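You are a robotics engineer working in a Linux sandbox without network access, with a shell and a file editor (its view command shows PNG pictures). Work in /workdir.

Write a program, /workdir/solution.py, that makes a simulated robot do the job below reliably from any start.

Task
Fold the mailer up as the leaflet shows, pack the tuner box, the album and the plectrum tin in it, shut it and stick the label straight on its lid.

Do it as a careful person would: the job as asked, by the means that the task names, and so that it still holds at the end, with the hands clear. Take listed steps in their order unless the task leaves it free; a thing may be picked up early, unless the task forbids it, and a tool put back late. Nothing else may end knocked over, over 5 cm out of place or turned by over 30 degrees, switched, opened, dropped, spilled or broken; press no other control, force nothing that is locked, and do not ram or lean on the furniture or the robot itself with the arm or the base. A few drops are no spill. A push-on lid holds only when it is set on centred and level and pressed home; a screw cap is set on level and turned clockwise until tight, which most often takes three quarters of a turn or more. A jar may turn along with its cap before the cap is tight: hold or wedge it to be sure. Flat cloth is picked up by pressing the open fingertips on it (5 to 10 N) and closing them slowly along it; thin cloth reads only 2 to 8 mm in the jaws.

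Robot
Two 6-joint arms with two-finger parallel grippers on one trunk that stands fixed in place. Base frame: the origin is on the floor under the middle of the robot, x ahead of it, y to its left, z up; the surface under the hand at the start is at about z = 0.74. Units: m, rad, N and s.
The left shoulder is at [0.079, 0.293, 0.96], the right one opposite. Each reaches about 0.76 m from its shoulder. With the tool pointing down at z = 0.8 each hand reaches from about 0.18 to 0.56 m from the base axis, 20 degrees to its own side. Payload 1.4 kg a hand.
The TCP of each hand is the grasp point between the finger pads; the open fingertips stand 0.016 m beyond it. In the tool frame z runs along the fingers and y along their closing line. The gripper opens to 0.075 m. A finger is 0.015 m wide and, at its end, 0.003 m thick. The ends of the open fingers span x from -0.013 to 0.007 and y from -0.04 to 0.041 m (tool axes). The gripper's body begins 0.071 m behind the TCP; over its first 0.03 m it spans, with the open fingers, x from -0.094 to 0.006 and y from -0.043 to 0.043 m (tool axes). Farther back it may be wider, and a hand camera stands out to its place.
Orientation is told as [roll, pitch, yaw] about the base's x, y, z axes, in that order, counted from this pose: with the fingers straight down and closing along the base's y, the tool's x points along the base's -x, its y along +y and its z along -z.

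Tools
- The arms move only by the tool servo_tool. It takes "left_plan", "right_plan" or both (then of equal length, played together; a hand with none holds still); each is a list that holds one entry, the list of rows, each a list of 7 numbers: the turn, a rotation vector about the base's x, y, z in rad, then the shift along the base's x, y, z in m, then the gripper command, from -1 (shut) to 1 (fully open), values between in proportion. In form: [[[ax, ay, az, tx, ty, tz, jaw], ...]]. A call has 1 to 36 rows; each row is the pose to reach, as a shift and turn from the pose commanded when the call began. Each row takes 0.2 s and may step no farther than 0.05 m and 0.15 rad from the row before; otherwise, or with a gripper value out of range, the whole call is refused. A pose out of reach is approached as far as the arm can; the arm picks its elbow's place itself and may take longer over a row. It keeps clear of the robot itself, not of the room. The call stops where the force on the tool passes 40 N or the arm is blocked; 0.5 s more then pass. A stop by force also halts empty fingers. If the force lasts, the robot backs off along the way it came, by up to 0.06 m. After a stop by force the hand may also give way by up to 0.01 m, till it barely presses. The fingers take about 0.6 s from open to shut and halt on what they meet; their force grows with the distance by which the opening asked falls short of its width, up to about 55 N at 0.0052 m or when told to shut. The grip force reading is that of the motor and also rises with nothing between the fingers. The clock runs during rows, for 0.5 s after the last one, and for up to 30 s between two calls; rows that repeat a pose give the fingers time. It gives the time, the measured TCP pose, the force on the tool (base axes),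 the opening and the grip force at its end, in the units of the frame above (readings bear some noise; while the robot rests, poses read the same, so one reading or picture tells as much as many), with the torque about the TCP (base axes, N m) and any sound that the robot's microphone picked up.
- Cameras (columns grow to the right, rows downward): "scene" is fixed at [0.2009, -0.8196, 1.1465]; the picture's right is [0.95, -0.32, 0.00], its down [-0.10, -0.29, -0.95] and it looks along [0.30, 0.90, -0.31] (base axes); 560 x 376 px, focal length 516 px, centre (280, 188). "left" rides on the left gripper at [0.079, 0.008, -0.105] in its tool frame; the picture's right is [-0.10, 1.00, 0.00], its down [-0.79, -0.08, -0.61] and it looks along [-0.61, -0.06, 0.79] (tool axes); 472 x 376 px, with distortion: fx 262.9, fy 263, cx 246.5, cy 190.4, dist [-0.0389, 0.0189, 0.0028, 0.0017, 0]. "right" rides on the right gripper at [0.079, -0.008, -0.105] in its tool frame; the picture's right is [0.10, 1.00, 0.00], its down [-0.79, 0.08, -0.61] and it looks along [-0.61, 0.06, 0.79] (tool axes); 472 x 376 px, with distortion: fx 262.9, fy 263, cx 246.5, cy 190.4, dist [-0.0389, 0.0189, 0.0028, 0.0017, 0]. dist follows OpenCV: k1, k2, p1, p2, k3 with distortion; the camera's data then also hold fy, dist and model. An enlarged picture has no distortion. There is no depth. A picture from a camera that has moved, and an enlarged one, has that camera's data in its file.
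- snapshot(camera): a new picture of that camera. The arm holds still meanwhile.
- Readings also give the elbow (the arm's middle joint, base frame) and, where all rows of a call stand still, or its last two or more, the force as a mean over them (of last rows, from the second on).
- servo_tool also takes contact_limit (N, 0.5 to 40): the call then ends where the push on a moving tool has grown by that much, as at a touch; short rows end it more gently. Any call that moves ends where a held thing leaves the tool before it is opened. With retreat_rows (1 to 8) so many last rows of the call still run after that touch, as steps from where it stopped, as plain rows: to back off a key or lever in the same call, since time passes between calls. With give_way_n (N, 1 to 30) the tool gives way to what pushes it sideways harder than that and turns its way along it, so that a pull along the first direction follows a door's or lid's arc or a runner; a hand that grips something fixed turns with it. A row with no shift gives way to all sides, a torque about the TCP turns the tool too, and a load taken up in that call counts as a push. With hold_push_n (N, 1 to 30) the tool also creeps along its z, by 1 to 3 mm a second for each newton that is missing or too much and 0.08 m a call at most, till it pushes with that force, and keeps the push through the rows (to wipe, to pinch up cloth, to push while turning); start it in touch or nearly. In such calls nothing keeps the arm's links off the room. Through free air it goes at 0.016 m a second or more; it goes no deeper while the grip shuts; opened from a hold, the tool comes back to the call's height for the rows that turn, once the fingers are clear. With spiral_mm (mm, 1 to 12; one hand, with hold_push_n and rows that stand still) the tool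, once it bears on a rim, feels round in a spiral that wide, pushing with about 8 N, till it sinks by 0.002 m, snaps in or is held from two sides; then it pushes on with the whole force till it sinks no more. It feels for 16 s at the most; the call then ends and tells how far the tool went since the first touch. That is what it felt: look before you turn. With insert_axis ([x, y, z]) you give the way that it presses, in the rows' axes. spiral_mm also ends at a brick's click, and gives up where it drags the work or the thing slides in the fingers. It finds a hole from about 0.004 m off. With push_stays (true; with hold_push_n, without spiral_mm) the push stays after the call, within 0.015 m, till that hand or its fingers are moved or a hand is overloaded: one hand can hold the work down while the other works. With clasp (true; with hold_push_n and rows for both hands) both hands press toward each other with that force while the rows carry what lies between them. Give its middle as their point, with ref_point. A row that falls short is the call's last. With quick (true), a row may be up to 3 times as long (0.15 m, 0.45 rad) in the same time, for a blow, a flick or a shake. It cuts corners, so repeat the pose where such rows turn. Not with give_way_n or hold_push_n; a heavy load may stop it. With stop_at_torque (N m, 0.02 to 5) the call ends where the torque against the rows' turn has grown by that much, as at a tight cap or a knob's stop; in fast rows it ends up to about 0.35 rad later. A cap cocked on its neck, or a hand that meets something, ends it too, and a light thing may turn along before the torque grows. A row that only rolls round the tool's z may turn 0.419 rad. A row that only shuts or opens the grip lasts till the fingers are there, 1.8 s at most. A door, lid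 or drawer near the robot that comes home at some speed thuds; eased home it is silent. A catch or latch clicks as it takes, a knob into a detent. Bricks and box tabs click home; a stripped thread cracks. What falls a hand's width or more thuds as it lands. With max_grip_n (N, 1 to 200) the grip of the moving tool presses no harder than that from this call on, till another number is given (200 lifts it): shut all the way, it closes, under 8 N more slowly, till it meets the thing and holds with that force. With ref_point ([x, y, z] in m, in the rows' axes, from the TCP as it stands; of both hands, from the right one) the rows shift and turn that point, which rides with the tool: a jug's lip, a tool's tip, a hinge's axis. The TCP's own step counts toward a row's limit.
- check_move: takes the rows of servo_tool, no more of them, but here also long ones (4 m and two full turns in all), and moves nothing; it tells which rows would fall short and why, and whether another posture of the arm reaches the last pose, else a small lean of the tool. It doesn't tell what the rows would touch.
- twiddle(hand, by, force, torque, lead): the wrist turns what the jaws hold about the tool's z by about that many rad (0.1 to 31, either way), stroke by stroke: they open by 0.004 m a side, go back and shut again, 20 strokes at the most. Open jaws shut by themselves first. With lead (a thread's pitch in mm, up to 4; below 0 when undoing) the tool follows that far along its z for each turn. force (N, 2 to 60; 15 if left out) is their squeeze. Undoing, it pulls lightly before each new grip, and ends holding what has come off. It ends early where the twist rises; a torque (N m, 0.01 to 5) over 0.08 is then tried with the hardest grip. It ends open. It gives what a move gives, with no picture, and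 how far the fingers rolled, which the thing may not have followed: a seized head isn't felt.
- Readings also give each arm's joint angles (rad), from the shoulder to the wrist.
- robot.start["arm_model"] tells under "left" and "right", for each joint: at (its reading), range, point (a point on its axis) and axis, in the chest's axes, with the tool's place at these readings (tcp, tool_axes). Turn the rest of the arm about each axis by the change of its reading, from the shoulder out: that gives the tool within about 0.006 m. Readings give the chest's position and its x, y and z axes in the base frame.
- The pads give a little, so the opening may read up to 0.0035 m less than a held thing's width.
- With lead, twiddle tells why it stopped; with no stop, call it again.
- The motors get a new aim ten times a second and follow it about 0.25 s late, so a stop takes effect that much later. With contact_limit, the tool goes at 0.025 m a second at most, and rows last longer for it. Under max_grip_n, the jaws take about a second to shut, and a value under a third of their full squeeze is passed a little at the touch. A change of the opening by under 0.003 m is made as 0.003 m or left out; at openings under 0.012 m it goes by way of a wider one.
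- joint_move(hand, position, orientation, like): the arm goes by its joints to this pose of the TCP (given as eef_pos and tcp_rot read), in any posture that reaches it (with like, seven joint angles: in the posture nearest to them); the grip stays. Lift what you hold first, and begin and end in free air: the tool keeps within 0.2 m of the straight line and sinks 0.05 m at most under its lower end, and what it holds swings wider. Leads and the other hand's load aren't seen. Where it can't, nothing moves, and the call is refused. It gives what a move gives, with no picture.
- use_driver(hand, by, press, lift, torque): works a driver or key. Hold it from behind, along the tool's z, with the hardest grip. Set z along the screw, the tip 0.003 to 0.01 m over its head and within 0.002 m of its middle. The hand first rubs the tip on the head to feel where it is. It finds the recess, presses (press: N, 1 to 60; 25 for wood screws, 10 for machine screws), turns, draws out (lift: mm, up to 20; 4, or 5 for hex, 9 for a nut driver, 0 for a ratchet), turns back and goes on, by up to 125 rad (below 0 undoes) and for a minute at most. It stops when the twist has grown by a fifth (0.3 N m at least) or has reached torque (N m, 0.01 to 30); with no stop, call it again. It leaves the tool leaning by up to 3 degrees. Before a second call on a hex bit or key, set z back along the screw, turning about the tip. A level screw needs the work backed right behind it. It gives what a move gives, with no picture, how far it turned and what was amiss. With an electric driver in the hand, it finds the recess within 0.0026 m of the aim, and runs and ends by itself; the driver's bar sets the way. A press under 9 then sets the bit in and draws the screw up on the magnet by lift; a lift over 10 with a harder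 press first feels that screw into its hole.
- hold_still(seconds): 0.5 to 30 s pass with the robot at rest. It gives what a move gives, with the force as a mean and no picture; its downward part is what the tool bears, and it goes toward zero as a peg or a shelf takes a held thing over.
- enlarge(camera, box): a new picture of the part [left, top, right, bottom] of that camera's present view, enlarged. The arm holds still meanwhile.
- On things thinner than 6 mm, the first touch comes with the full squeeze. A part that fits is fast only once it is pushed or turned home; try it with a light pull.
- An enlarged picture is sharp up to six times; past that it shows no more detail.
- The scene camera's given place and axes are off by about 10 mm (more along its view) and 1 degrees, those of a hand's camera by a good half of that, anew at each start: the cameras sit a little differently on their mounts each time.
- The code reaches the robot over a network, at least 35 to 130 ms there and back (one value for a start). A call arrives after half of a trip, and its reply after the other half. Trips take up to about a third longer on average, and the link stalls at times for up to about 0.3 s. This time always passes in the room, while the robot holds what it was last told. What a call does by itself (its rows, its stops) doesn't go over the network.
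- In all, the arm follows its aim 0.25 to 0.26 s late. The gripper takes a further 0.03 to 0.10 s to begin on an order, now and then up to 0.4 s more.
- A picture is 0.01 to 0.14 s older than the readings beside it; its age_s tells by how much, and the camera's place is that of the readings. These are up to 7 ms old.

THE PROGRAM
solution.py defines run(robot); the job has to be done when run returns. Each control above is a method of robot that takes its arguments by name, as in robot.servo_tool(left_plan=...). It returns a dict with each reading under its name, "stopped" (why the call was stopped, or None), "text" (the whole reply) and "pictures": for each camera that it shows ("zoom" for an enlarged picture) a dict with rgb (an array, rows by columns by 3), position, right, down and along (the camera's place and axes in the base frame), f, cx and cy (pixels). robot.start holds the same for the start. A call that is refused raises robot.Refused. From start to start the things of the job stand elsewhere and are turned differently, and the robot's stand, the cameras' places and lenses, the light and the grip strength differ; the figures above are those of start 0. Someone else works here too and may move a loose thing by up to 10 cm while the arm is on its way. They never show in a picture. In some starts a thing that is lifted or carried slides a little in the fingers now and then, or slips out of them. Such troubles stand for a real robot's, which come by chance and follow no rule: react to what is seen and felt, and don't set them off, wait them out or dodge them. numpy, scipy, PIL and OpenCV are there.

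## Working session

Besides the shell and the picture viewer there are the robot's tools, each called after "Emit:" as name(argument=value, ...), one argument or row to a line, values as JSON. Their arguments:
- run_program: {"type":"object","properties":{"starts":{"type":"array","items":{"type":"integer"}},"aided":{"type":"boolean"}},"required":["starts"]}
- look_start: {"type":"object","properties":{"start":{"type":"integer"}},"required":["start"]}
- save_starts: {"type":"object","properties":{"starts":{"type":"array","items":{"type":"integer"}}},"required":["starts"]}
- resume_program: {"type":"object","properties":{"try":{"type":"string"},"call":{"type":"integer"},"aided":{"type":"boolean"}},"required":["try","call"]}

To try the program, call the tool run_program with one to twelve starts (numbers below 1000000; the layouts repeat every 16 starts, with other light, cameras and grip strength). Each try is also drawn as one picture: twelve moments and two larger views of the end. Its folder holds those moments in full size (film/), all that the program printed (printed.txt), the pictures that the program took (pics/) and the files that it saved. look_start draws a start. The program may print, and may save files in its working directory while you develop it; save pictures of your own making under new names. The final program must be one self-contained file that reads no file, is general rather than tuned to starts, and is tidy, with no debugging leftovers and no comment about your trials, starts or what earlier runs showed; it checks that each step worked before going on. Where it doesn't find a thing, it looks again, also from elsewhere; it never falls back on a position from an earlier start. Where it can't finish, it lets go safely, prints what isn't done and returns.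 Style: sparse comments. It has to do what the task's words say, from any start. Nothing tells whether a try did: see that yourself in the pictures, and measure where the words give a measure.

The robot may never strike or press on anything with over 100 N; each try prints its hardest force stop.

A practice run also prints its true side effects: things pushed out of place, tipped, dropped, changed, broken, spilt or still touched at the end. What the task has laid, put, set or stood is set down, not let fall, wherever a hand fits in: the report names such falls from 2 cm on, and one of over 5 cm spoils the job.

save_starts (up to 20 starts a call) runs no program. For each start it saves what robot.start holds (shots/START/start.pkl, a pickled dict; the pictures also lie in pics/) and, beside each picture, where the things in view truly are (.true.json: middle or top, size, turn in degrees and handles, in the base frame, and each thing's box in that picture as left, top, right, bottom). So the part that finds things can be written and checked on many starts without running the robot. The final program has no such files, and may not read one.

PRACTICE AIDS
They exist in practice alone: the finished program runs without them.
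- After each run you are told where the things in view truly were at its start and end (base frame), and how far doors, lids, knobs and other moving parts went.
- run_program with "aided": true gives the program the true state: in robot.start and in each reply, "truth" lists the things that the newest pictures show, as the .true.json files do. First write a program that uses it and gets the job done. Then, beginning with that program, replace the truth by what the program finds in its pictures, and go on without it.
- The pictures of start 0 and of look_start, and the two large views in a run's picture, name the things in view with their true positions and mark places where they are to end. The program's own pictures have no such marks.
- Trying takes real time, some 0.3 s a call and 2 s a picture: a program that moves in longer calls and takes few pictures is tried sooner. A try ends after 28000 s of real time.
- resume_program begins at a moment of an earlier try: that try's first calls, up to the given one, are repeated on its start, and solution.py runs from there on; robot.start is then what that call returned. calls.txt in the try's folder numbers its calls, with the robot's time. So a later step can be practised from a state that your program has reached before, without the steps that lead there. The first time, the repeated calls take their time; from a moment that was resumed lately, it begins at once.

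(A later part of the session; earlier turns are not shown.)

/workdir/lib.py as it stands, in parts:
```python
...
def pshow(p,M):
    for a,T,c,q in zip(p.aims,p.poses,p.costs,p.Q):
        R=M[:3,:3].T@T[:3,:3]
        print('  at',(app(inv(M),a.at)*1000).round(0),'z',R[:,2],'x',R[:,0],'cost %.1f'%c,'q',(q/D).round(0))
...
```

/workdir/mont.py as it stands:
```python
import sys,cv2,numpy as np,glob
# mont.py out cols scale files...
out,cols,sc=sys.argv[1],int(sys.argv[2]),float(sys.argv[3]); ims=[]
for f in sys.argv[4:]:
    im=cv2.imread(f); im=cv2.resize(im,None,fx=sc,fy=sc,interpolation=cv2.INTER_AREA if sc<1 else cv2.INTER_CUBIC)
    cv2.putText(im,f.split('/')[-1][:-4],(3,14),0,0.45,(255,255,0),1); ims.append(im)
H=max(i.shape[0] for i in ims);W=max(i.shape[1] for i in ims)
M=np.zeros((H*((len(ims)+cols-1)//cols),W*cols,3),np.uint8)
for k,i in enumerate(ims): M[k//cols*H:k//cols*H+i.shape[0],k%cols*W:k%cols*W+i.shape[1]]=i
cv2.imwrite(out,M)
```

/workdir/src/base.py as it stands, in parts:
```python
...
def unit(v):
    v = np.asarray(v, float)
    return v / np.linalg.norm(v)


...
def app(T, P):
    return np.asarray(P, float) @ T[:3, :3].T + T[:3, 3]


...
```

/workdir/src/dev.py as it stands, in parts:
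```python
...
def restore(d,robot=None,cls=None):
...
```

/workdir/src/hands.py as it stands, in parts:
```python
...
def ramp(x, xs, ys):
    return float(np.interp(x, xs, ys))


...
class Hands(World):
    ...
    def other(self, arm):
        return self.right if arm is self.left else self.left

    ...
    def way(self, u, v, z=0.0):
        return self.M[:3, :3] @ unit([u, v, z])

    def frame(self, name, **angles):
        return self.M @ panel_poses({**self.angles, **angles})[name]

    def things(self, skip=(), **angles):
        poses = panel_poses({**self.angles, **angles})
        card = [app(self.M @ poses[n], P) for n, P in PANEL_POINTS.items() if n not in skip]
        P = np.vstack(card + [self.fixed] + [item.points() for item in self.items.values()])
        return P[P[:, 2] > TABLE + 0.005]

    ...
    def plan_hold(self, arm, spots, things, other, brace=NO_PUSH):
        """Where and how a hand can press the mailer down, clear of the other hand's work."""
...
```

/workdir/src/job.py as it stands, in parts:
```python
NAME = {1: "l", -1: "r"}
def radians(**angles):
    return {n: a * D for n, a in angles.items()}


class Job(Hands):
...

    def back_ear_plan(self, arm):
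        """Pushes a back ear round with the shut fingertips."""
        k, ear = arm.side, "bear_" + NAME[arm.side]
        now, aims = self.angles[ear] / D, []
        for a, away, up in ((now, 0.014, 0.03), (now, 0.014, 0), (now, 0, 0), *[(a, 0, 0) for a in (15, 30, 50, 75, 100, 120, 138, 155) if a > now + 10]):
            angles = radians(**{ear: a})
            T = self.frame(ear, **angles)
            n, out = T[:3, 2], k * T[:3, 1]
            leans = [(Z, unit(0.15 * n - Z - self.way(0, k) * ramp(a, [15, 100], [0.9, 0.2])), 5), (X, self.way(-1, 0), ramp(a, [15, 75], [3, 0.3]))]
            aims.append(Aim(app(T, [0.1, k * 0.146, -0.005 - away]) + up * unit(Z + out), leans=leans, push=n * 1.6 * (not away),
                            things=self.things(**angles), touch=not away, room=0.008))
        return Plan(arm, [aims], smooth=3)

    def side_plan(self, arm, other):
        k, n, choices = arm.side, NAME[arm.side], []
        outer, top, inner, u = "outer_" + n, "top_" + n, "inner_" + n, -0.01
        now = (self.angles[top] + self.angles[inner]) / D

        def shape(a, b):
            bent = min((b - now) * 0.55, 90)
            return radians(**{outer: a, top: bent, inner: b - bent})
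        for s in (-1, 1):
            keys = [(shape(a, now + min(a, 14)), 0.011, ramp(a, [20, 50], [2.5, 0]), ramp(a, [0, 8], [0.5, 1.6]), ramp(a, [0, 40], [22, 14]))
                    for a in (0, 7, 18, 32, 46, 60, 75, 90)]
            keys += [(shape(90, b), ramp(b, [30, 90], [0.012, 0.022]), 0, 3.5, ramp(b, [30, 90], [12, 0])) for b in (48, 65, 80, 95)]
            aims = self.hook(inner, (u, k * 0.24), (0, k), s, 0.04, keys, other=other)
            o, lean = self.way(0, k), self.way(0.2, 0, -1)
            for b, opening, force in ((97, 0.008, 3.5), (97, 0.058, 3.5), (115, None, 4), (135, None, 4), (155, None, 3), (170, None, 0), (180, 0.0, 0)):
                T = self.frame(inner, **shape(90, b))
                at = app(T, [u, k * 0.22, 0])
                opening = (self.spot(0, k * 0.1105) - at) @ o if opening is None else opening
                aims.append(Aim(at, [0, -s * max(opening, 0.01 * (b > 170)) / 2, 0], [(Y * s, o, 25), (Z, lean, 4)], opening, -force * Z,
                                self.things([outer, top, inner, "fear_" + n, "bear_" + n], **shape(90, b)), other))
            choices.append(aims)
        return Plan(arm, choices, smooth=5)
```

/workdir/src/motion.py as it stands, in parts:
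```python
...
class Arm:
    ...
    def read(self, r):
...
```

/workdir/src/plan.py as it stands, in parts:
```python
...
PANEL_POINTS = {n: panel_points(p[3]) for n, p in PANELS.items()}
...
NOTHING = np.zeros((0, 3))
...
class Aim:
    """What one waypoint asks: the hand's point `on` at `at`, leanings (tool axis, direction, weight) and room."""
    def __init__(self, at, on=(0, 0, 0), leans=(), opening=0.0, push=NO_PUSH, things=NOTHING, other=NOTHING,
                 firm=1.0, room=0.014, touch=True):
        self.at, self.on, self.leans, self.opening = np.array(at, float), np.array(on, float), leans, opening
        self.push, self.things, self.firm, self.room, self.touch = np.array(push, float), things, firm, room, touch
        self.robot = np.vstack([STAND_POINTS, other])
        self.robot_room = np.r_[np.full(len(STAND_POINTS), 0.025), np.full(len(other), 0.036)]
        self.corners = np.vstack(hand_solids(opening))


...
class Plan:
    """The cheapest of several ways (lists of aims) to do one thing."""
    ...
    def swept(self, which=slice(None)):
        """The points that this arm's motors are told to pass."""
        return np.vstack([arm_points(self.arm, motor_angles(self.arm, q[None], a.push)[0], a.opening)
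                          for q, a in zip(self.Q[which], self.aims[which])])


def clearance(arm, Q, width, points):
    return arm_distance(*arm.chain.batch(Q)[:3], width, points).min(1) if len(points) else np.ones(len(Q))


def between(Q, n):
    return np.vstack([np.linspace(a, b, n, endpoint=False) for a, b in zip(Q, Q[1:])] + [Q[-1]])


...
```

```bash
cd /workdir && for f in e22 e24 e28 e29; do echo "#### $f"; cat exp/$f.py; done; cat mk.sh last.sh lib.py lay.py; cat runs/042_start3/log.txt
```

```text
#### e22
def run(robot):
    b=begin(robot); L,R=b.left,b.right
    q=b.prise_plan(L,'front',(-0.129,0.06),(-1,0),22)
    for k in range(2):
        b.take_edge(q); b.move({L:b.roll_edge(q)},hold=3); mshow(b,L,'roll'); b.leave_edge(L); cheat(b); tshow(b)
    p=b.front_plan(); log(np.round(p.costs))
    h=b.plan_hold(R,[(0.03,-0.02)],b.things(front=90*D),p.swept(slice(0,11)),b.way(-1,0)*5); log(p.cost,h.cost)
    P=b.approach(p); b.hold(h); save(b,'held')
    b.land(L,P[1]); mshow(b,L,'land')
    T=shift(P[2],b.way(1,0)*0.002); T[2,3]=L.at[2,3]-0.002
    b.move({L:Way(T,speed=0.004)}); mshow(b,L,'in'); zoom(b,(-0.12,0.05,0.01),0.08)
    steps(b,p,[2,3,4,5,[6,7],8],'hook',speed=0.006); peek(b); assert b.angles['front']>0.8
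    steps(b,p,[9,10],'grasp'); b.move({L:Way()},hold=3); peek(b)
    b.lift_off(R,h.poses[0]); b.park(R)
    steps(b,p,[11,12,13,14,15],'over',speed=0.005); peek(b,(-0.05,0,0.03),0.4); save(b,'over')
    b.robot.hold_still(seconds=10); tshow(b)
    steps(b,p,[[14,13,12],11],'back',speed=0.008)
    b.move({L:Way(opening=0.035,push=NO_PUSH)},hold=3); b.move({L:Way(shift(L.goal,-0.06*L.goal[:3,2]))}); peek(b); save(b,'front'); assert b.angles['front']>1
    p=b.front_ear_plan(L)
    h=b.plan_hold(R,[(0.045,-0.03),(0.045,-0.06),(0.045,-0.09)],b.things(),p.swept(),b.way(0,1)*2); log(np.round(p.costs),h.cost,h.choice)
    b.approach(p); b.hold(h)
    steps(b,p,[1,2],'grasp'); b.move({L:Way()},hold=3); peek(b)
    steps(b,p,[[3,4],[5,6],[7,8],9],'roll'); peek(b,(-0.05,0.05,0.03),0.4)
    b.robot.hold_still(seconds=3)
    steps(b,p,[[8,7,6]],'roll'); b.move({L:Way(opening=0.03)},hold=3); steps(b,p,[10],'off',speed=0.02); peek(b); save(b,'fear')
#### e24
def run(robot):
    b=begin(robot); L,R=b.left,b.right
    P={a:b.front_ear_plan(a) for a in (L,R)}
    for a in (L,R):
        b.approach(P[a]); steps(b,P[a],[1],'down')
    for a in (L,R): steps(b,P[a],[2],'grasp')
    b.move({L:Way()},hold=2)
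    for a in (L,R):
        steps(b,P[a],[range(3,10)],'roll'); b.robot.hold_still(seconds=3); tshow(b)
        steps(b,P[a],[[8,7,6]],'back')
    b.move({a:Way(opening=0.02) for a in (L,R)},hold=2)
    b.move({a:Way(P[a].poses[10]) for a in (L,R)}); peek(b); save(b,'fears')
    for a in (L,R):
        b.park(b.other(a))
        b.prise(a,'bear_'+NAME[a.side],(0.09,a.side*0.167),(0,a.side)); cheat(b)
        b.prise(a,'inner_'+NAME[a.side],(0.0,a.side*0.24),(0,a.side)); cheat(b); tshow(b)
    b.park(R); peek(b); save(b,'prised')
    for a in (L,R):
        k=a.side; p=b.back_ear_plan(a); o=b.other(a)
        h=b.plan_hold(o,[(0.04,-k*0.05),(0.04,-k*0.08),(0.09,-k*0.06)],b.things(),p.swept(),b.way(0,k)*2); log(np.round(p.costs),h.cost,h.choice)
        b.approach(p); b.hold(h)
        steps(b,p,[1,2,3,[4,5],[6,7],8,9],'ear',speed=0.006); peek(b,(0.05,k*0.05,0.03),0.4)
        b.robot.hold_still(seconds=2); tshow(b)
        steps(b,p,[[8,7,6,5]],'off',loaded=False); b.move({a:Way(shift(a.goal,0.04*Z))}); b.lift_off(o,h.poses[0]); b.park(o,a); peek(b); save(b,'bear%d'%k)
#### e28
def run(robot):
    b=begin(robot); L,R=b.left,b.right
    p=b.back_plan(L); log(np.round(p.costs))
    th=np.vstack([b.things(back=a*D) for a in (10,45,70,90,104)])
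    h=b.plan_hold(R,[(-0.01,-0.02),(-0.02,-0.04),(-0.03,-0.02)],th,p.swept(slice(0,11)),b.way(1,0)*2); log(h.cost,h.choice)
    b.move({R:Way(shift(R.goal,0.05*R.goal[:3,2]),speed=0.015)}); b.move({R:Way(opening=0.0)},hold=3)
    P=b.approach(p); b.land(L,P[1]); mshow(b,L,'land')
    down=R.goal; up=turn(b.way(1,0),down[:3,3],1.5*D)@turn(b.way(0,1),b.spot(0.316,0),7*D)@down
    b.move({R:Way(up,speed=0.01)}); mshow(b,R,'up')
    T=P[2].copy(); T[2,3]=L.at[2,3]-0.001
    b.move({L:Way(T,speed=0.005)}); mshow(b,L,'in'); zoom(b,(0.08,0.05,0.03),0.5)
    b.move({R:Way(down,speed=0.01)}); b.move({R:Way(opening=0.02)},hold=2); b.move({R:Way(shift(down,-0.05*down[:3,2]))}); b.hold(h); peek(b); save(b,'under')
    steps(b,p,[[3,4,5],[6,7],[8,9]],'lift',speed=0.008); peek(b); assert b.angles['back']>1.5
    steps(b,p,[10],'grasp'); b.move({L:Way()},hold=3)
    b.lift_off(R,h.poses[0]); b.park(R); peek(b); save(b,'up')
    steps(b,p,[11,12,13,14],'over',speed=0.008); peek(b,(0,0,0.05),0.5)
    b.robot.hold_still(seconds=10); tshow(b)
    steps(b,p,[[13,12,11],15],'back',speed=0.01,loaded=False)
    b.move({L:Way(opening=0.035,push=NO_PUSH)},hold=3); b.move({L:Way(shift(L.goal,-0.07*L.goal[:3,2]))}); peek(b); save(b,'back'); assert tangles(b.robot.truth).get('back',0)>70 or b.robot.hold_still(seconds=0.5) and tangles(b.robot.truth).get('back',0)>70
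    for a in (L,R):
        k=a.side; p=b.back_ear_plan(a); o=b.other(a); b.park(a)
        h=b.plan_hold(o,[(0.0,-k*0.05),(0.0,-k*0.08)],b.things(),p.swept(),b.way(0,k)*1); log(np.round(p.costs),h.cost,h.choice)
        b.approach(p); b.hold(h); n=len(p.Q)
        steps(b,p,[1,2,range(3,n-4),range(n-4,n)],'ear',speed=0.008); peek(b,(0.05,k*0.05,0.03),0.4)
        b.robot.hold_still(seconds=3); tshow(b)
        steps(b,p,[range(n-2,n-6,-1)],'off',loaded=False); b.move({a:Way(shift(a.goal,-0.06*a.goal[:3,2]))}); b.lift_off(o,h.poses[0]); b.park(o,a); peek(b); save(b,'bear%d'%k)
#### e29
def run(robot):
    b=begin(robot); L,R=b.left,b.right; b.angles['back']=80*D
    b.park(L)
    for a in (L,R):
        k=a.side; p=b.back_ear_plan(a); o=b.other(a)
        h=b.plan_hold(o,[(0.0,-k*0.02),(0.0,-k*0.05),(-0.02,-k*0.03)],b.things(),p.swept(),b.way(0,k)*1); log(np.round(p.costs),h.cost,h.choice)
        b.approach(p); b.hold(h); n=len(p.Q)
        steps(b,p,[1,2,range(3,n-4),range(n-4,n)],'ear',speed=0.008); zoom(b,(0.05,k*0.05,0.03),0.5)
        b.robot.hold_still(seconds=3); tshow(b)
        steps(b,p,[range(n-2,n-6,-1)],'off',loaded=False); b.move({a:Way(shift(a.goal,-0.06*a.goal[:3,2]))}); b.lift_off(o,h.poses[0]); b.park(o,a); peek(b); save(b,'bear%d'%k)
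    for a in (L,R):
        b.prise(a,'inner_'+NAME[a.side],(0.0,a.side*0.24),(0,a.side)); b.park(a); peek(b)
    save(b,'prised')
    a=L; k=1; o=R
    s=b.side_plan(a,NOTHING); h=b.plan_hold(o,[(0.0,-k*0.02),(0.0,-k*0.04),(0.0,-k*0.06)],b.things(),s.swept(),b.way(0,k)*2); log(np.round(s.costs),h.cost,h.choice)
    b.approach(s); b.hold(h); save(b,'held')
    for ks in ([1,2,[3,4],[5,6],[7,8],9],[10,11,12,13],[14,15,16,17],[18,19,20]):
        steps(b,s,ks,'side',speed=0.005); zoom(b,(0,0.08,0.05),0.35)
    save(b,'side')
#!/bin/bash
# mk.sh exp.py [runs/NNN_startS/name.state]
cd /workdir; cat $(cat srcs) $1 > solution.py
if [ -n "$2" ]; then python3 -c "
import base64,zlib,pickle,sys
d=open('$2','rb').read(); print('STATE=',repr(base64.b64encode(zlib.compress(d)).decode())); print('resume at call',pickle.loads(d)['n'],file=sys.stderr)" >> solution.py; fi
python3 -m py_compile /workdir/solution.py
#!/bin/bash
# last.sh cols scale [pattern] : log and montage of the newest run
R=${R:-$(ls -dt /workdir/runs/*/ | head -1)}; echo $R; [ -z "$Q" ] && cut -c1-${W:-260} $R/log.txt | tail -${N:-60}; tail -5 $R/printed.txt | cut -c1-300
python3 /workdir/mont.py /workdir/pics/m.png ${1:-3} ${2:-0.8} $(ls $R/pics/*.png | grep -v /000_ | grep -E "${3:-.}" | tail -${K:-12})
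import pickle,glob,os,sys,json,time
for _n in open('/workdir/srcs').read().split(): exec(open('/workdir/'+_n).read())
np.set_printoptions(suppress=True,linewidth=200,precision=2)
def log(*a): print(*a)
def draw(view,C,angles,sc=1):
    im=cv2.resize(view.rgb[:,:,::-1],None,fx=sc,fy=sc,interpolation=cv2.INTER_CUBIC)
    n,at,px,nm=visible_edges(view,C,angles)
    for p in px: cv2.circle(im,tuple(np.round((p+0.5)*sc-0.5).astype(int).tolist()),1,(255,0,0),-1)
    return im
def mont(ims,cols,out='/workdir/pics/m.png'):
    H=max(i.shape[0] for i in ims);W=max(i.shape[1] for i in ims)
    M=np.zeros((H*((len(ims)+cols-1)//cols),W*cols,3),np.uint8)
    for k,i in enumerate(ims): M[k//cols*H:k//cols*H+i.shape[0],k%cols*W:k%cols*W+i.shape[1]]=i
    cv2.imwrite(out,M)
def sketch(items,M,views=('top','side','front'),S=900,W=400,H=380,label=''):
    """items: list of ('arm',arm,q,width) / ('box',M,angles) / ('pts',P)"""
    out=[]
    for vw in views:
        A={'top':np.array([[0,-1,0],[-1,0,0]]),'side':np.array([[1,0,0],[0,0,-1]]),'front':np.array([[0,-1,0],[0,0,-1]])}[vw]
        c={'top':[0.04,0,0],'side':[0.03,0,0.16],'front':[0,0,0.16]}[vw]
        im=np.full((H,W,3),255,np.uint8)
        px=lambda P:np.round(((app(inv(M),P)-c)@A.T*S+[W/2,H/2])*16).astype(np.int32)
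        for it in items:
            if it[0]=='box':
                for n,T in panel_poses(it[2]).items():
                    o=PANELS[n][3]; cv2.polylines(im,[px(app(it[1]@T,np.c_[o,0*o[:,0]+MID]))],True,(0,140,200),1,cv2.LINE_AA,4)
            elif it[0]=='pts':
                for p in px(it[1]): cv2.circle(im,tuple((p//16).tolist()),0,(90,90,90),-1)
            else:
                h,l=it[1].solids(it[2],it[3])
                for s in h+l[2:]: cv2.polylines(im,[cv2.convexHull(px(s))],True,(200,0,0) if it[1].side>0 else (0,130,0),1,cv2.LINE_AA,4)
        cv2.putText(im,label,(3,14),0,0.45,(0,0,0)); cv2.rectangle(im,(0,0),(W-1,H-1),(150,150,150)); out.append(im)
    return out
def offline(start=3):
    class Rb: pass
    r=Rb(); r.start=pickle.load(open(f'/workdir/shots/{start}/start.pkl','rb'))
    return globals().get('Job',World)(r)
def pshow(p,M):
    for a,T,c,q in zip(p.aims,p.poses,p.costs,p.Q):
        R=M[:3,:3].T@T[:3,:3]
        print('  at',(app(inv(M),a.at)*1000).round(0),'z',R[:,2],'x',R[:,0],'cost %.1f'%c,'q',(q/D).round(0))
def shot(path):
    d=pickle.load(open(path,'rb')); b=restore(d['state']); cam=d['kw']['camera']
    class Rb:
        def snapshot(s,**k): return {'pictures':{0:d['pic']}}
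        enlarge=snapshot
    b.robot=Rb(); v=b.picture(cam); v.truth=d['truth']; return b,v
from lib import *
def layout(s):
    T={}
    for f in glob.glob(f'/workdir/shots/{s}/pics/*.true.json'):
        for t in json.load(open(f))['things']: T[t['name']]=t
    return T
def setup(s,b=None):
    b=b or offline(s); T=layout(s); b.G=np.eye(4); cheat(b,list(T.values())); return b
if __name__=='__main__':
    ims=[]
    for s in range(16):
        b=setup(s); im=np.full((270,400,3),255,np.uint8)
        px=lambda P:np.round((np.c_[-P[:,1],-P[:,0]]*380+[200,320])*16).astype(np.int32)
        for n,T in panel_poses({}).items():
            o=PANELS[n][3]; cv2.polylines(im,[px(app(b.M@T,np.c_[o,0*o[:,0]]))],True,(0,140,200),1,cv2.LINE_AA,4)
        for n,it in b.items.items(): cv2.polylines(im,[cv2.convexHull(px(it.corners()))],True,(0,130,0),1,cv2.LINE_AA,4)
        if len(b.fixed):
            for p in px(b.fixed): cv2.circle(im,tuple((p//16).tolist()),0,(90,90,90),-1)
            cv2.polylines(im,[cv2.convexHull(px(Block(b.label,[0.076,0.114,0.001]).corners()))],True,(0,0,255),1,cv2.LINE_AA,4)
        cv2.line(im,(0,320-57),(400,320-57),(0,0,0)); cv2.line(im,(200,250),(200,270),(0,0,0))
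        cv2.putText(im,str(s),(3,14),0,0.45,(0,0,0)); cv2.rectangle(im,(0,0),(399,269),(150,150,150)); ims.append(im)
    mont(ims,4)
   travel left 9 0.06
[0. 0. 0. 0. 0. 0. 2. 5. 4. 4. 5.] 3.2284994828743754 0
   travel left 10 0.015
   sight left 0.54 [-0.   1.8 -3.1]
   travel right 10 0.016
181 ('ear', 1) l goal [ 92.8 147.4  27.7] at [ 90.8 148.6  28. ] rot [0.1 0.3 0.4] F [-0.5  0.8 -0.2] w 0.0 {'bear_l': -1.0, 'front': 84.3, 'back': 80.0, 'fear_r': 88.0, 'wing_l': 7.0, 'bear_r': -1.1}
182 ('ear', 2) l goal [ 79.  147.7  30.1] at [ 70.4 146.9  25.5] rot [-0.2  1.9  0.1] F [ 5.2  1.1 -1.5] w 0.0 {'bear_l': 11.1, 'fear_l': 87.0}
183 ('ear', range(3, 7)) l goal [ 34.5 123.8  37.9] at [ 25.6 122.7  34.9] rot [-0.5  1.9  0. ] F [ 2.3  2.5 -0.9] w 0.0 {'bear_l': 72.5, 'back': 83.8}
  !! call 184 left hand out of reach, approached as far as the arm can: row 15 (row 15: the arm would meet the other arm; short by 0.005 m and 0.07 rad)
184 ('ear', range(7, 11)) l goal [44.9 81.4 39.8] at [44.9 81.4 39.8] rot [0. 0. 0.] F [-1.9  1.5  1.5] w 0.0 {'bear_l': 129.2, 'back': 63.8, 'wing_l': 64.3}
```

View /workdir/start0/pics/000_scene.png

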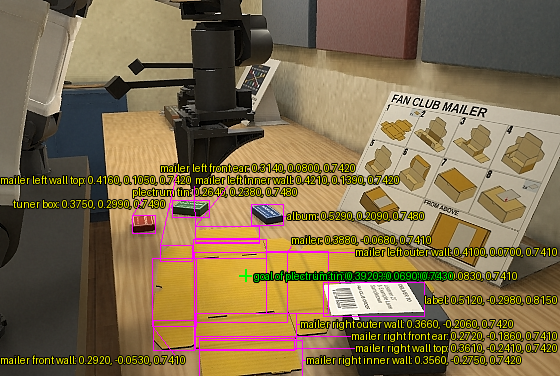

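```bash
cd /workdir
python3 - <<'E'
import re
s=open('src/job.py').read()
a=s.index('    def back_ear_plan'); b=s.index('    def side_plan')
s=s[:a]+'''    def back_ear_plan(self, arm, other=NOTHING):
        """Pushes a back ear round with the shut fingertips."""
        k, ear = arm.side, "bear_" + NAME[arm.side]
        now, aims = self.angles[ear] / D, []
        for a, away, up in ((now, 0.014, 0.03), (now, 0.014, 0), (now, 0, 0), *[(a, 0, 0) for a in range(15, 156, 14) if a > now + 8]):
            angles = radians(**{ear: a})
            T = self.frame(ear, **angles)
            n, out = T[:3, 2], k * T[:3, 1]
            lean = self.way(ramp(a, [15, 120], [0, 0.55]), -k * ramp(a, [40, 140], [0.85, 0.3]), -1)
            camera = self.way(-1, -k * ramp(a, [15, 110], [0, 1.2]))
            aims.append(Aim(app(T, [0.1, k * 0.146, -0.005 - away]) + up * unit(Z + out), leans=[(Z, lean, 6), (X, unit(camera - lean * (camera @ lean)), 3)],
                            push=n * 1.2 * (not away), things=self.things(**angles), other=other, touch=not away, room=0.008 if away else 0.025))
        return Plan(arm, [aims], smooth=3)

'''+s[b:]
open('src/job.py','w').write(s)
s=open('src/plan.py').read()
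s=s.replace("np.full(len(other), 0.036)","np.full(len(other), 0.05)")
open('src/plan.py','w').write(s)
E
cat > t1.py <<'E'
from lib import *
b=restore(pickle.load(open('runs/041_start3/back.state','rb'))); b.angles['back']=80*D
L,R=b.left,b.right; ims=[]
for a in (L,R):
    k=a.side; t=time.time(); p=b.back_ear_plan(a); o=b.other(a); print(time.time()-t); pshow(p,b.M)
    h=b.plan_hold(o,[(0.0,-k*0.03),(0.0,-k*0.05),(0,-k*0.07)],b.things(),p.swept(),b.way(0,k)*1); print(h.cost,h.choice); pshow(h,b.M)
    wings=app(b.frame('wing_'+NAME[k]),PANEL_POINTS['wing_'+NAME[k]]); lid=app(b.frame('lid'),PANEL_POINTS['lid'])
    print((clearance(a,between(p.Q,2),0,np.vstack([wings,lid]))*1000).round())
E
python3 t1.py
```

```text
2.012176990509033
  at [ 94. 167.  52.] z [ 0.04 -0.65 -0.76] x [-1.   -0.04 -0.01] cost 0.1 q [10. 52. 80. 48. 50. -1.]
  at [ 93. 146.  31.] z [ 0.02 -0.66 -0.75] x [-1.   -0.01 -0.02] cost 0.0 q [12. 54. 81. 44. 49.  0.]
  at [ 79. 146.  33.] z [ 0.03 -0.7  -0.71] x [-1.   -0.04  0.01] cost 0.3 q [11. 52. 86. 41. 45.  1.]
  at [ 68. 146.  35.] z [ 0.05 -0.69 -0.72] x [-0.99 -0.1   0.03] cost 0.3 q [11. 49. 92. 37. 46.  5.]
  at [ 58. 144.  37.] z [ 0.09 -0.68 -0.72] x [-0.98 -0.2   0.07] cost 0.2 q [ 11.  45. 100.  30.  47.  13.]
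  at [ 49. 139.  39.] z [ 0.15 -0.66 -0.73] x [-0.94 -0.33  0.11] cost 0.2 q [ 11.  41. 108.  21.  48.  23.]
  at [ 42. 133.  40.] z [ 0.21 -0.63 -0.75] x [-0.88 -0.45  0.13] cost 0.2 q [ 12.  36. 117.  12.  51.  35.]
  at [ 36. 124.  41.] z [ 0.28 -0.58 -0.76] x [-0.81 -0.58  0.14] cost 0.3 q [ 14.  32. 125.   2.  55.  46.]
  at [ 33. 115.  41.] z [ 0.35 -0.52 -0.78] x [-0.72 -0.68  0.13] cost 0.3 q [ 17.  28. 131.  -6.  61.  57.]
  at [ 31. 105.  42.] z [ 0.41 -0.45 -0.79] x [-0.63 -0.77  0.1 ] cost 0.3 q [ 21.  25. 136. -12.  67.  67.]
  at [33. 95. 41.] z [ 0.47 -0.37 -0.8 ] x [-0.54 -0.84  0.07] cost 0.3 q [ 25.  23. 139. -16.  75.  75.]
  at [36. 86. 41.] z [ 0.5  -0.29 -0.81] x [-0.44 -0.9   0.05] cost 0.6 q [ 29.  23. 140. -17.  82.  84.]
  at [42. 77. 40.] z [ 0.51 -0.2  -0.83] x [-0.3  -0.95  0.05] cost 1.5 q [ 33.  23. 138. -14.  89.  94.]
  at [49. 71. 39.] z [ 0.51 -0.13 -0.85] x [-0.17 -0.98  0.05] cost 3.1 q [ 37.  24. 135. -10.  95. 103.]
5.211294266145426 0
  at [ -3. -39.  51.] z [ 0.2   0.69 -0.7 ] x [-0.48 -0.55 -0.68] cost 0.4 q [ 35.  11. 152. -25.  71.  -1.]
  at [  0. -30.   3.] z [ 0.17  0.62 -0.76] x [-0.49 -0.62 -0.61] cost 0.3 q [ 37.  24. 147. -28.  74.  -2.]
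[37. 27. 18. 20. 23. 23. 24. 24. 24. 24. 24. 24. 24. 24. 24. 24. 24. 24. 25. 24. 25. 24. 25. 24. 24. 23. 23.]
1.8131611347198486
  at [  94. -167.   52.] z [ 0.11  0.64 -0.76] x [-0.99  0.03 -0.11] cost 0.5 q [ -6.  24. 130.  12.  51.  11.]
  at [  93. -146.   31.] z [ 0.17  0.62 -0.77] x [-0.95 -0.1  -0.3 ] cost 2.8 q [  1.  24. 135.  -2.  56.   9.]
  at [  79. -146.   33.] z [ 0.29  0.67 -0.68] x [-0.92 -0.01 -0.4 ] cost 10.2 q [ -0.  21. 148. -20.  54.  14.]
  at [  68. -146.   35.] z [ 0.29  0.67 -0.69] x [-0.94  0.05 -0.34] cost 5.3 q [ -1.  19. 150. -21.  54.  18.]
  at [  58. -144.   37.] z [ 0.25  0.63 -0.74] x [-0.96  0.24 -0.12] cost 3.3 q [ -0.  18. 149. -15.  56.  32.]
  at [  49. -139.   39.] z [ 0.21  0.63 -0.75] x [-0.93  0.35  0.04] cost 0.4 q [ -0.  19. 149. -12.  56.  42.]
  at [  42. -133.   40.] z [ 0.21  0.61 -0.77] x [-0.87  0.47  0.13] cost 0.2 q [  2.  18. 152. -14.  58.  53.]
  at [  36. -124.   41.] z [ 0.22  0.57 -0.79] x [-0.76  0.61  0.23] cost 0.8 q [  5.  16. 154. -16.  61.  67.]
  at [  33. -115.   41.] z [ 0.26  0.48 -0.84] x [-0.61  0.76  0.24] cost 2.6 q [ 11.  12. 157. -16.  71.  84.]
  at [  31. -105.   42.] z [ 0.33  0.33 -0.88] x [-0.49  0.86  0.14] cost 2.8 q [ 21.   8. 156. -11.  85.  97.]
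  at [ 33. -95.  41.] z [ 0.4   0.24 -0.89] x [-0.44  0.9   0.05] cost 2.0 q [ 28.   7. 155.  -9.  95. 105.]
  at [ 36. -86.  41.] z [ 0.46  0.19 -0.87] x [-0.4   0.91 -0.02] cost 1.4 q [ 34.   9. 154. -10. 102. 109.]
  at [ 42. -77.  40.] z [ 0.53  0.15 -0.84] x [-0.38  0.92 -0.07] cost 1.3 q [ 37.  11. 153. -12. 108. 112.]
  at [ 49. -71.  39.] z [ 0.58  0.05 -0.81] x [-0.37  0.9  -0.21] cost 4.8 q [ 42.  14. 147.  -6. 116. 112.]
28.779283144665534 0
  at [-3. 39. 51.] z [ 0.29 -0.63 -0.72] x [-0.8   0.25 -0.54] cost 0.3 q [ 35.  23. 132. -10.  61.   4.]
  at [ 0. 30.  3.] z [ 0.26 -0.6  -0.76] x [-0.81  0.29 -0.51] cost 25.6 q [ 36.  33. 129. -14.  63.   4.]
[37. 24. 10. 13. 18. 20. 22. 23. 24. 24. 25. 25. 25. 24. 24. 22. 23. 22. 23. 23. 24. 24. 24. 24. 24. 20. 21.]
```

```bash
cd /workdir && sed -i 's/\[(0.0,-k\*0.02),(0.0,-k\*0.05),(-0.02,-k\*0.03)\]/[(0.0,-k*0.04),(0.0,-k*0.06),(0.02,-k*0.06)]/' exp/e29.py && ./mk.sh exp/e29.py runs/041_start3/back.state
```

```text
resume at call 168
```

Emit:
resume_program(
  try="041_start3",
  call=168,
  aided=true,
)

```text
start 3: the program ran to its end; ended at 507 s after 112 calls; force stops 0; side effects: ml box is still touched; ml box left inner is still touched; picture: runs/043_start3/film.png
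truly, at the start (base frame, m): mailer middle [0.364, -0.008, 0.741], turned -90.0 degrees; tuner box middle [0.432, 0.293, 0.749], turned 22.0 degrees; mailer inside top [0.368, -0.008, 0.743], turned -90.0 degrees; album middle [0.573, 0.24, 0.748], turned 86.0 degrees; plectrum tin middle [0.256, 0.31, 0.748], turned -111.0 degrees; label middle [0.484, -0.266, 0.815], turned -97.0 degrees; mailer front wall middle [0.266, -0.007, 0.741], turned to 0.0 degrees (shut 90.0, open 0.0); mailer right front ear middle [0.266, -0.142, 0.741], turned to -0.0 degrees (shut 90.0, open 0.0); mailer left inner wall middle [0.365, 0.201, 0.741], turned to 0.0 degrees (shut 90.0, open 0.0); mailer right outer wall middle [0.362, -0.148, 0.741], turned to 0.0 degrees (shut 90.0, open 0.0); mailer left wall top middle [0.365, 0.167, 0.741], turned to 0.0 degrees (shut 90.0, open 0.0); mailer right wall top middle [0.362, -0.183, 0.741], turned to 0.0 degrees (shut 90.0, open 0.0); mailer left outer wall middle [0.365, 0.132, 0.741], turned to 0.0 degrees (shut 90.0, open 0.0); mailer left front ear middle [0.268, 0.128, 0.741], turned to -0.0 degrees (shut 90.0, open 0.0); mailer right inner wall middle [0.362, -0.217, 0.741], turned to 0.0 degrees (shut 90.0, open 0.0); mailer back wall middle [0.462, -0.009, 0.741], turned to -0.0 degrees (shut 90.0, open 0.0)
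truly, at the end (base frame, m): mailer middle [0.333, -0.034, 0.741], turned -102.0 degrees; tuner box middle [0.432, 0.293, 0.749], turned 22.0 degrees; mailer inside top [0.337, -0.035, 0.743], turned -102.0 degrees; album middle [0.573, 0.24, 0.748], turned 86.0 degrees; plectrum tin middle [0.256, 0.31, 0.748], turned -111.0 degrees; mailer left inner wall middle [0.359, 0.086, 0.808], turned to 93.4 degrees (shut 90.0, open 0.0); mailer left wall top middle [0.365, 0.113, 0.793], turned to 12.9 degrees (shut 90.0, open 0.0); mailer left front ear middle [0.316, 0.078, 0.775], turned to 87.3 degrees (shut 90.0, open 0.0); mailer left outer wall middle [0.36, 0.092, 0.766], turned to 50.5 degrees (shut 90.0, open 0.0); mailer right front ear middle [0.272, -0.129, 0.775], turned to 88.3 degrees (shut 90.0, open 0.0); mailer front wall middle [0.265, -0.019, 0.773], turned to 83.8 degrees (shut 90.0, open 0.0); mailer left back ear middle [0.408, 0.068, 0.78], turned to 70.3 degrees (shut 90.0, open 0.0); mailer right outer wall middle [0.304, -0.171, 0.742], turned to 0.1 degrees (shut 90.0, open 0.0); mailer back wall middle [0.41, -0.05, 0.771], turned to 68.1 degrees (shut 90.0, open 0.0); mailer right back ear middle [0.382, -0.182, 0.769], turned to -1.2 degrees (shut 90.0, open 0.0); mailer right wall top middle [0.297, -0.205, 0.742], turned to 0.6 degrees (shut 90.0, open 0.0)
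truly, parts that move: mailer front wall turns from 90 (shut) to 0 (open) degrees: 0 at the start, 0 to 84.3 on the way, 83.8 at the end; mailer right front ear turns from 90 (shut) to 0 (open) degrees: -0 at the start, -0 to 92.1 on the way, 88.3 at the end; mailer left inner wall turns from 90 (shut) to 0 (open) degrees: 0 at the start, 0 to 93.4 on the way, 93.4 at the end; mailer right outer wall turns from 90 (shut) to 0 (open) degrees: 0 at the start, -0.2 to 0.1 on the way, 0.1 at the end; mailer left wall top turns from 90 (shut) to 0 (open) degrees: 0 at the start, 0 to 12.9 on the way, 12.9 at the end; mailer right wall top turns from 90 (shut) to 0 (open) degrees: 0 at the start, 0 to 4.7 on the way, 0.6 at the end; mailer left outer wall turns from 90 (shut) to 0 (open) degrees: 0 at the start, -0.2 to 90.4 on the way, 50.5 at the end; mailer left front ear turns from 90 (shut) to 0 (open) degrees: -0 at the start, -0 to 90.1 on the way, 87.3 at the end
```

```bash
cd /workdir && N=90 W=230 K=9 ./last.sh 3 0.8 zoom | grep -v travel
```

```text
/workdir/runs/043_start3/
[0. 0. 0. 0. 0. 0. 0. 0. 0. 0. 0. 1. 1. 3.] 4.45522210605817 2
   sight left 0.54 [-1.   2.7 -2.3]
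181 ('ear', 1) l goal [ 91.7 148.1  28.5] at [ 90.4 148.9  29.3] rot [-0.1  0.3  0.4] F [-0.3  0.3  0.6] w 0.0 {'bear_l': -1.0, 'fear_r': 88.0, 'bear_r': -1.1, 'back': 80.0, 'wing_l': 7.0}
182 ('ear', 2) l goal [ 77.9 148.4  31. ] at [ 70.7 147.   25.4] rot [ 0.2  1.7 -0.1] F [ 3.1  0.2 -1.9] w 0.0 {'bear_l': 10.6, 'back': 81.4}
183 ('ear', range(3, 10)) l goal [ 29.9 107.5  39.4] at [ 24.2 105.9  38. ] rot [-0.5  0.7 -0.9] F [ 0.8  0.7 -2.2] w 0.0 {'bear_l': 95.1, 'fear_l': 87.0, 'back': 79.2}
184 ('ear', range(10, 14)) l goal [47.8 73.1 36.4] at [50.  74.3 36.9] rot [-0.  -0.6  0.6] F [-0.8  1.9  1.7] w 0.0 {'bear_l': 143.5, 'back': 67.8, 'front': 84.3}
    185  {} ([0.328, -0.027, 0.741], -102.0, 0)
    186  {} ([0.328, -0.027, 0.741], -102.0, 0)
187 ('off', range(12, 8, -1)) l goal [ 29.9 107.5  39.4] at [ 30.5 109.3  37.7] rot [0.4 0.1 1. ] F [-2.   0.5  0.5] w 0.0 {'bear_l': 92.6}
    193  {'tuck': -1.3} ([0.328, -0.027, 0.741], -102.0, 0)
== saved bear1 call 193 t 347.9
[1. 3. 8. 5. 2. 0. 0. 1. 3. 3. 2. 1. 1. 4.] 21.008662257617146 2
   sight right 0.24 [ 2.6 -0.2 -7.4]
205 ('ear', 1) r goal [  93.4 -145.7   30.9] at [ 104.7 -152.1   33.1] rot [-1.3 -2.3 -1.1] F [ 1.8 -1.   1.5] w 0.0 {'bear_r': -3.9, 'bear_l': 81.9, 'back': 43.5}
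206 ('ear', 2) r goal [  79.4 -146.3   33.5] at [  59.9 -148.7   26.2] rot [-0.9  4.6  0.4] F [ 2.   0.4 -2.2] w 0.0 {'bear_r': -1.3, 'back': 57.9}
207 ('ear', range(3, 10)) r goal [  31.4 -105.    41.7] at [ 32.9 -96.   49.4] rot [ 2.2 -0.8  2. ] F [ 0.6 -0.8 -3. ] w 0.0 {}
208 ('ear', range(10, 14)) r goal [ 49.3 -70.5  38.8] at [ 53.1 -62.6  41.3] rot [ 2.2 -0.5 -0.4] F [-0.2 -2.5  1.2] w 0.0 {}
    209  {} ([0.333, -0.031, 0.741], -101.0, 0)
    210  {} ([0.333, -0.031, 0.741], -101.0, 0)
211 ('off', range(12, 8, -1)) r goal [  31.4 -105.    41.7] at [  29.7 -108.8   35.7] rot [-0.9  0.5 -1. ] F [-0.4  0.8  1. ] w 0.0 {}
    217  {} ([0.333, -0.031, 0.741], -101.0, 0)
== saved bear-1 call 217 t 398.0
   sight left 0.48 [-5.1 -0.1  3.3]
227 down l goal [ -8.  204.6  -0.8] at [ -6.4 204.5  -2.5] rot [-0.2 -0.6 -0.4] F [-0.   2.5 14.6] w 0.0749 {}
228 shut l goal [ -8.  204.6  -0.8] at [ -6.4 203.5  -2.4] rot [-0.4 -0.6 -0.4] F [ 0.1  3.4 17.1] w 0.0691 {}
229 roll l goal [ -6.2 197.2  18.4] at [ -6.  196.   17.7] rot [-0.1  0.4  0.3] F [-1.   1.7 21.7] w 0.0616 {'inner_l': 37.2, 'top_l': 4.7, 'fear_l': 88.0, 'bear_l': 105.5, 'back': 59.3}
    233  {'inner_l': 13.4, 'top_l': 0.4} ([0.333, -0.033, 0.742], -102.0, 0)
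   sight right 0.52 [-0.6  0.5  1.9]
242 down r goal [  -1.9 -207.5    0.4] at [   0.2 -207.     1.1] rot [-0.1 -0.4  0.3] F [ 1.5 -2.9 19.4] w 0.0749 {}
243 shut r goal [  -1.9 -207.5    0.4] at [  -0.1 -205.1    0.7] rot [ 0.4 -0.4  0.3] F [-1.  -2.1 19.6] w 0.067 {}
244 roll r goal [  -2.2 -197.7   22.4] at [   1.8 -198.    23. ] rot [-0.6  0.4  2.7] F [-0.3 -3.8 20.1] w 0.0612 {'inner_r': 41.3, 'top_r': 4.7, 'fear_r': 90.7}
    248  {'inner_r': 16.4, 'top_r': 0.6, 'fear_r': 88.4} ([0.333, -0.034, 0.742], -102.0, 0)
== saved prised call 248 t 455.2
[2. 2. 2. 2. 2. 1. 1. 1. 1. 1. 0. 0. 0. 0. 0. 0. 0. 0. 0. 0. 0.] 3.6970496156553168 1
   sight left 0.49 [-4.7  2.4 -0.3]
== saved held call 259 t 476.3
260 ('side', 1) l goal [-14.3 226.3  11.5] at [-18.2 223.9   9.6] rot [-0.4  0.3 -0.4] F [-0.1 -0.5  0.2] w 0.0396 {'bear_l': 81.9}
261 ('side', 2) l goal [-14.4 217.3  11.5] at [-17.8 214.9   9.5] rot [-0.4  0.8  0.3] F [-3.3  1.6  1.3] w 0.04 {}
262 ('side', [3, 4]) l goal [-14.3 197.5  62.5] at [-16.7 191.7  60.9] rot [-1.4  0.7  0.4] F [ 0.5  2.4 -1.8] w 0.0396 {'inner_l': 27.7, 'top_l': 8.8, 'outer_l': 15.3}
263 ('side', [5, 6]) l goal [-14.  154.2 104.7] at [-15.2 151.9 102.9] rot [-0.6  0.4  0.3] F [ 0.6  1.1 -2.2] w 0.0396 {'inner_l': 26.6, 'outer_l': 42.8}
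264 ('side', [7, 8]) l goal [-15.1  97.1 123. ] at [-16.   96.8 121.2] rot [0.  0.6 0.4] F [-1.4  1.7  0.8] w 0.0396 {'outer_l': 70.0}
265 ('side', 9) l goal [-15.2  66.3 120.7] at [-16.4  65.3 119.4] rot [-0.3  0.1  0.3] F [-3.   2.9  0.9] w 0.0396 {'top_l': 7.8, 'fear_l': 88.9, 'outer_l': 85.5, 'bear_l': 87.1}
    266  {} ([0.333, -0.034, 0.741], -102.0, 0)
267 ('side', 10) l goal [-15.2  53.4 106. ] at [-15.6  47.  105.4] rot [-1.4  0.   0.1] F [-3.3  2.5  3.3] w 0.0396 {'inner_l': 37.0, 'top_l': 10.9, 'back': 60.6, 'fear_l': 90.0, 'outer_l': 90.4, 'bear_l': 92.0}
268 ('side', 11) l goal [-15.2  46.8  92.1] at [-15.4  39.9  94.2] rot [-1.6 -0.1  0.5] F [-2.1  2.2  5.3] w 0.0396 {'inner_l': 54.1, 'top_l': 8.4}
269 ('side', 12) l goal [-15.2  44.5  79.5] at [-15.7  36.3  85.3] rot [-1.8 -0.2  0.4] F [-2.1  1.1  7.6] w 0.0396 {'inner_l': 66.7, 'top_l': 5.9}
270 ('side', 13) l goal [-15.4  44.6  67.7] at [-15.7  35.3  79.6] rot [-2.1 -0.   0.4] F [-0.8 -1.3 11.1] w 0.0392 {'inner_l': 74.3, 'top_l': 4.8, 'back': 61.8, 'outer_l': 89.2, 'bear_l': 91.1}
    271  {} ([0.333, -0.034, 0.741], -102.0, 0)
272 ('side', 14) l goal [-15.1  66.6  65.5] at [-14.8  53.   76.6] rot [-2.4 -1.2 -0.2] F [-0.5 -3.1  8.4] w 0.0097 {'inner_l': 78.3, 'outer_l': 87.6, 'bear_l': 89.6}
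273 ('side', 15) l goal [-15.2  91.6  65.6] at [-10.   77.8  71.6] rot [-3.1 -1.5 -0.5] F [ 2.2 -1.4  7.4] w 0.058 {'inner_l': 86.4, 'top_l': 10.8, 'fear_l': 87.4, 'outer_l': 69.3, 'bear_l': 79.1, 'back': 63.8}
274 ('side', 16) l goal [-15.1  88.4  51.8] at [-10.4  82.1  69.2] rot [-1.7 -1.4 -0.7] F [ 0.8 -0.5 18.9] w 0.0472 {'inner_l': 87.4}
275 ('side', 17) l goal [-15.1  92.1  38.5] at [-11.1  86.6  66.8] rot [-0.7 -1.4 -0.6] F [-2.8 -0.3 27.6] w 0.04 {'outer_l': 68.3}
    276  {} ([0.333, -0.034, 0.741], -102.0, 0)
277 ('side', 18) l goal [-15.1  97.7  28.4] at [-12.3  89.5  65.2] rot [-0.7 -1.2 -0.9] F [-2.9 -0.6 31.1] w 0.0328 {'inner_l': 88.7, 'top_l': 9.9}
278 ('side', 19) l goal [-15.1 102.8  23.8] at [-12.6  93.3  65. ] rot [-0.7 -1.2 -1.6] F [-3.9 -2.4 31.3] w 0.0263 {'top_l': 11.4, 'outer_l': 62.7, 'bear_l': 75.8, 'back': 65.0}
279 ('side', 20) l goal [-15.1 106.   22.4] at [-12.5 102.5  64.5] rot [-0.2 -1.4 -1.7] F [-3.6  1.  29.4] w 0.0176 {'inner_l': 93.4, 'top_l': 12.9, 'outer_l': 50.5, 'bear_l': 70.4, 'back': 68.1}
    280  {} ([0.333, -0.034, 0.741], -102.0, 0)
== saved side call 280 t 507.1
```

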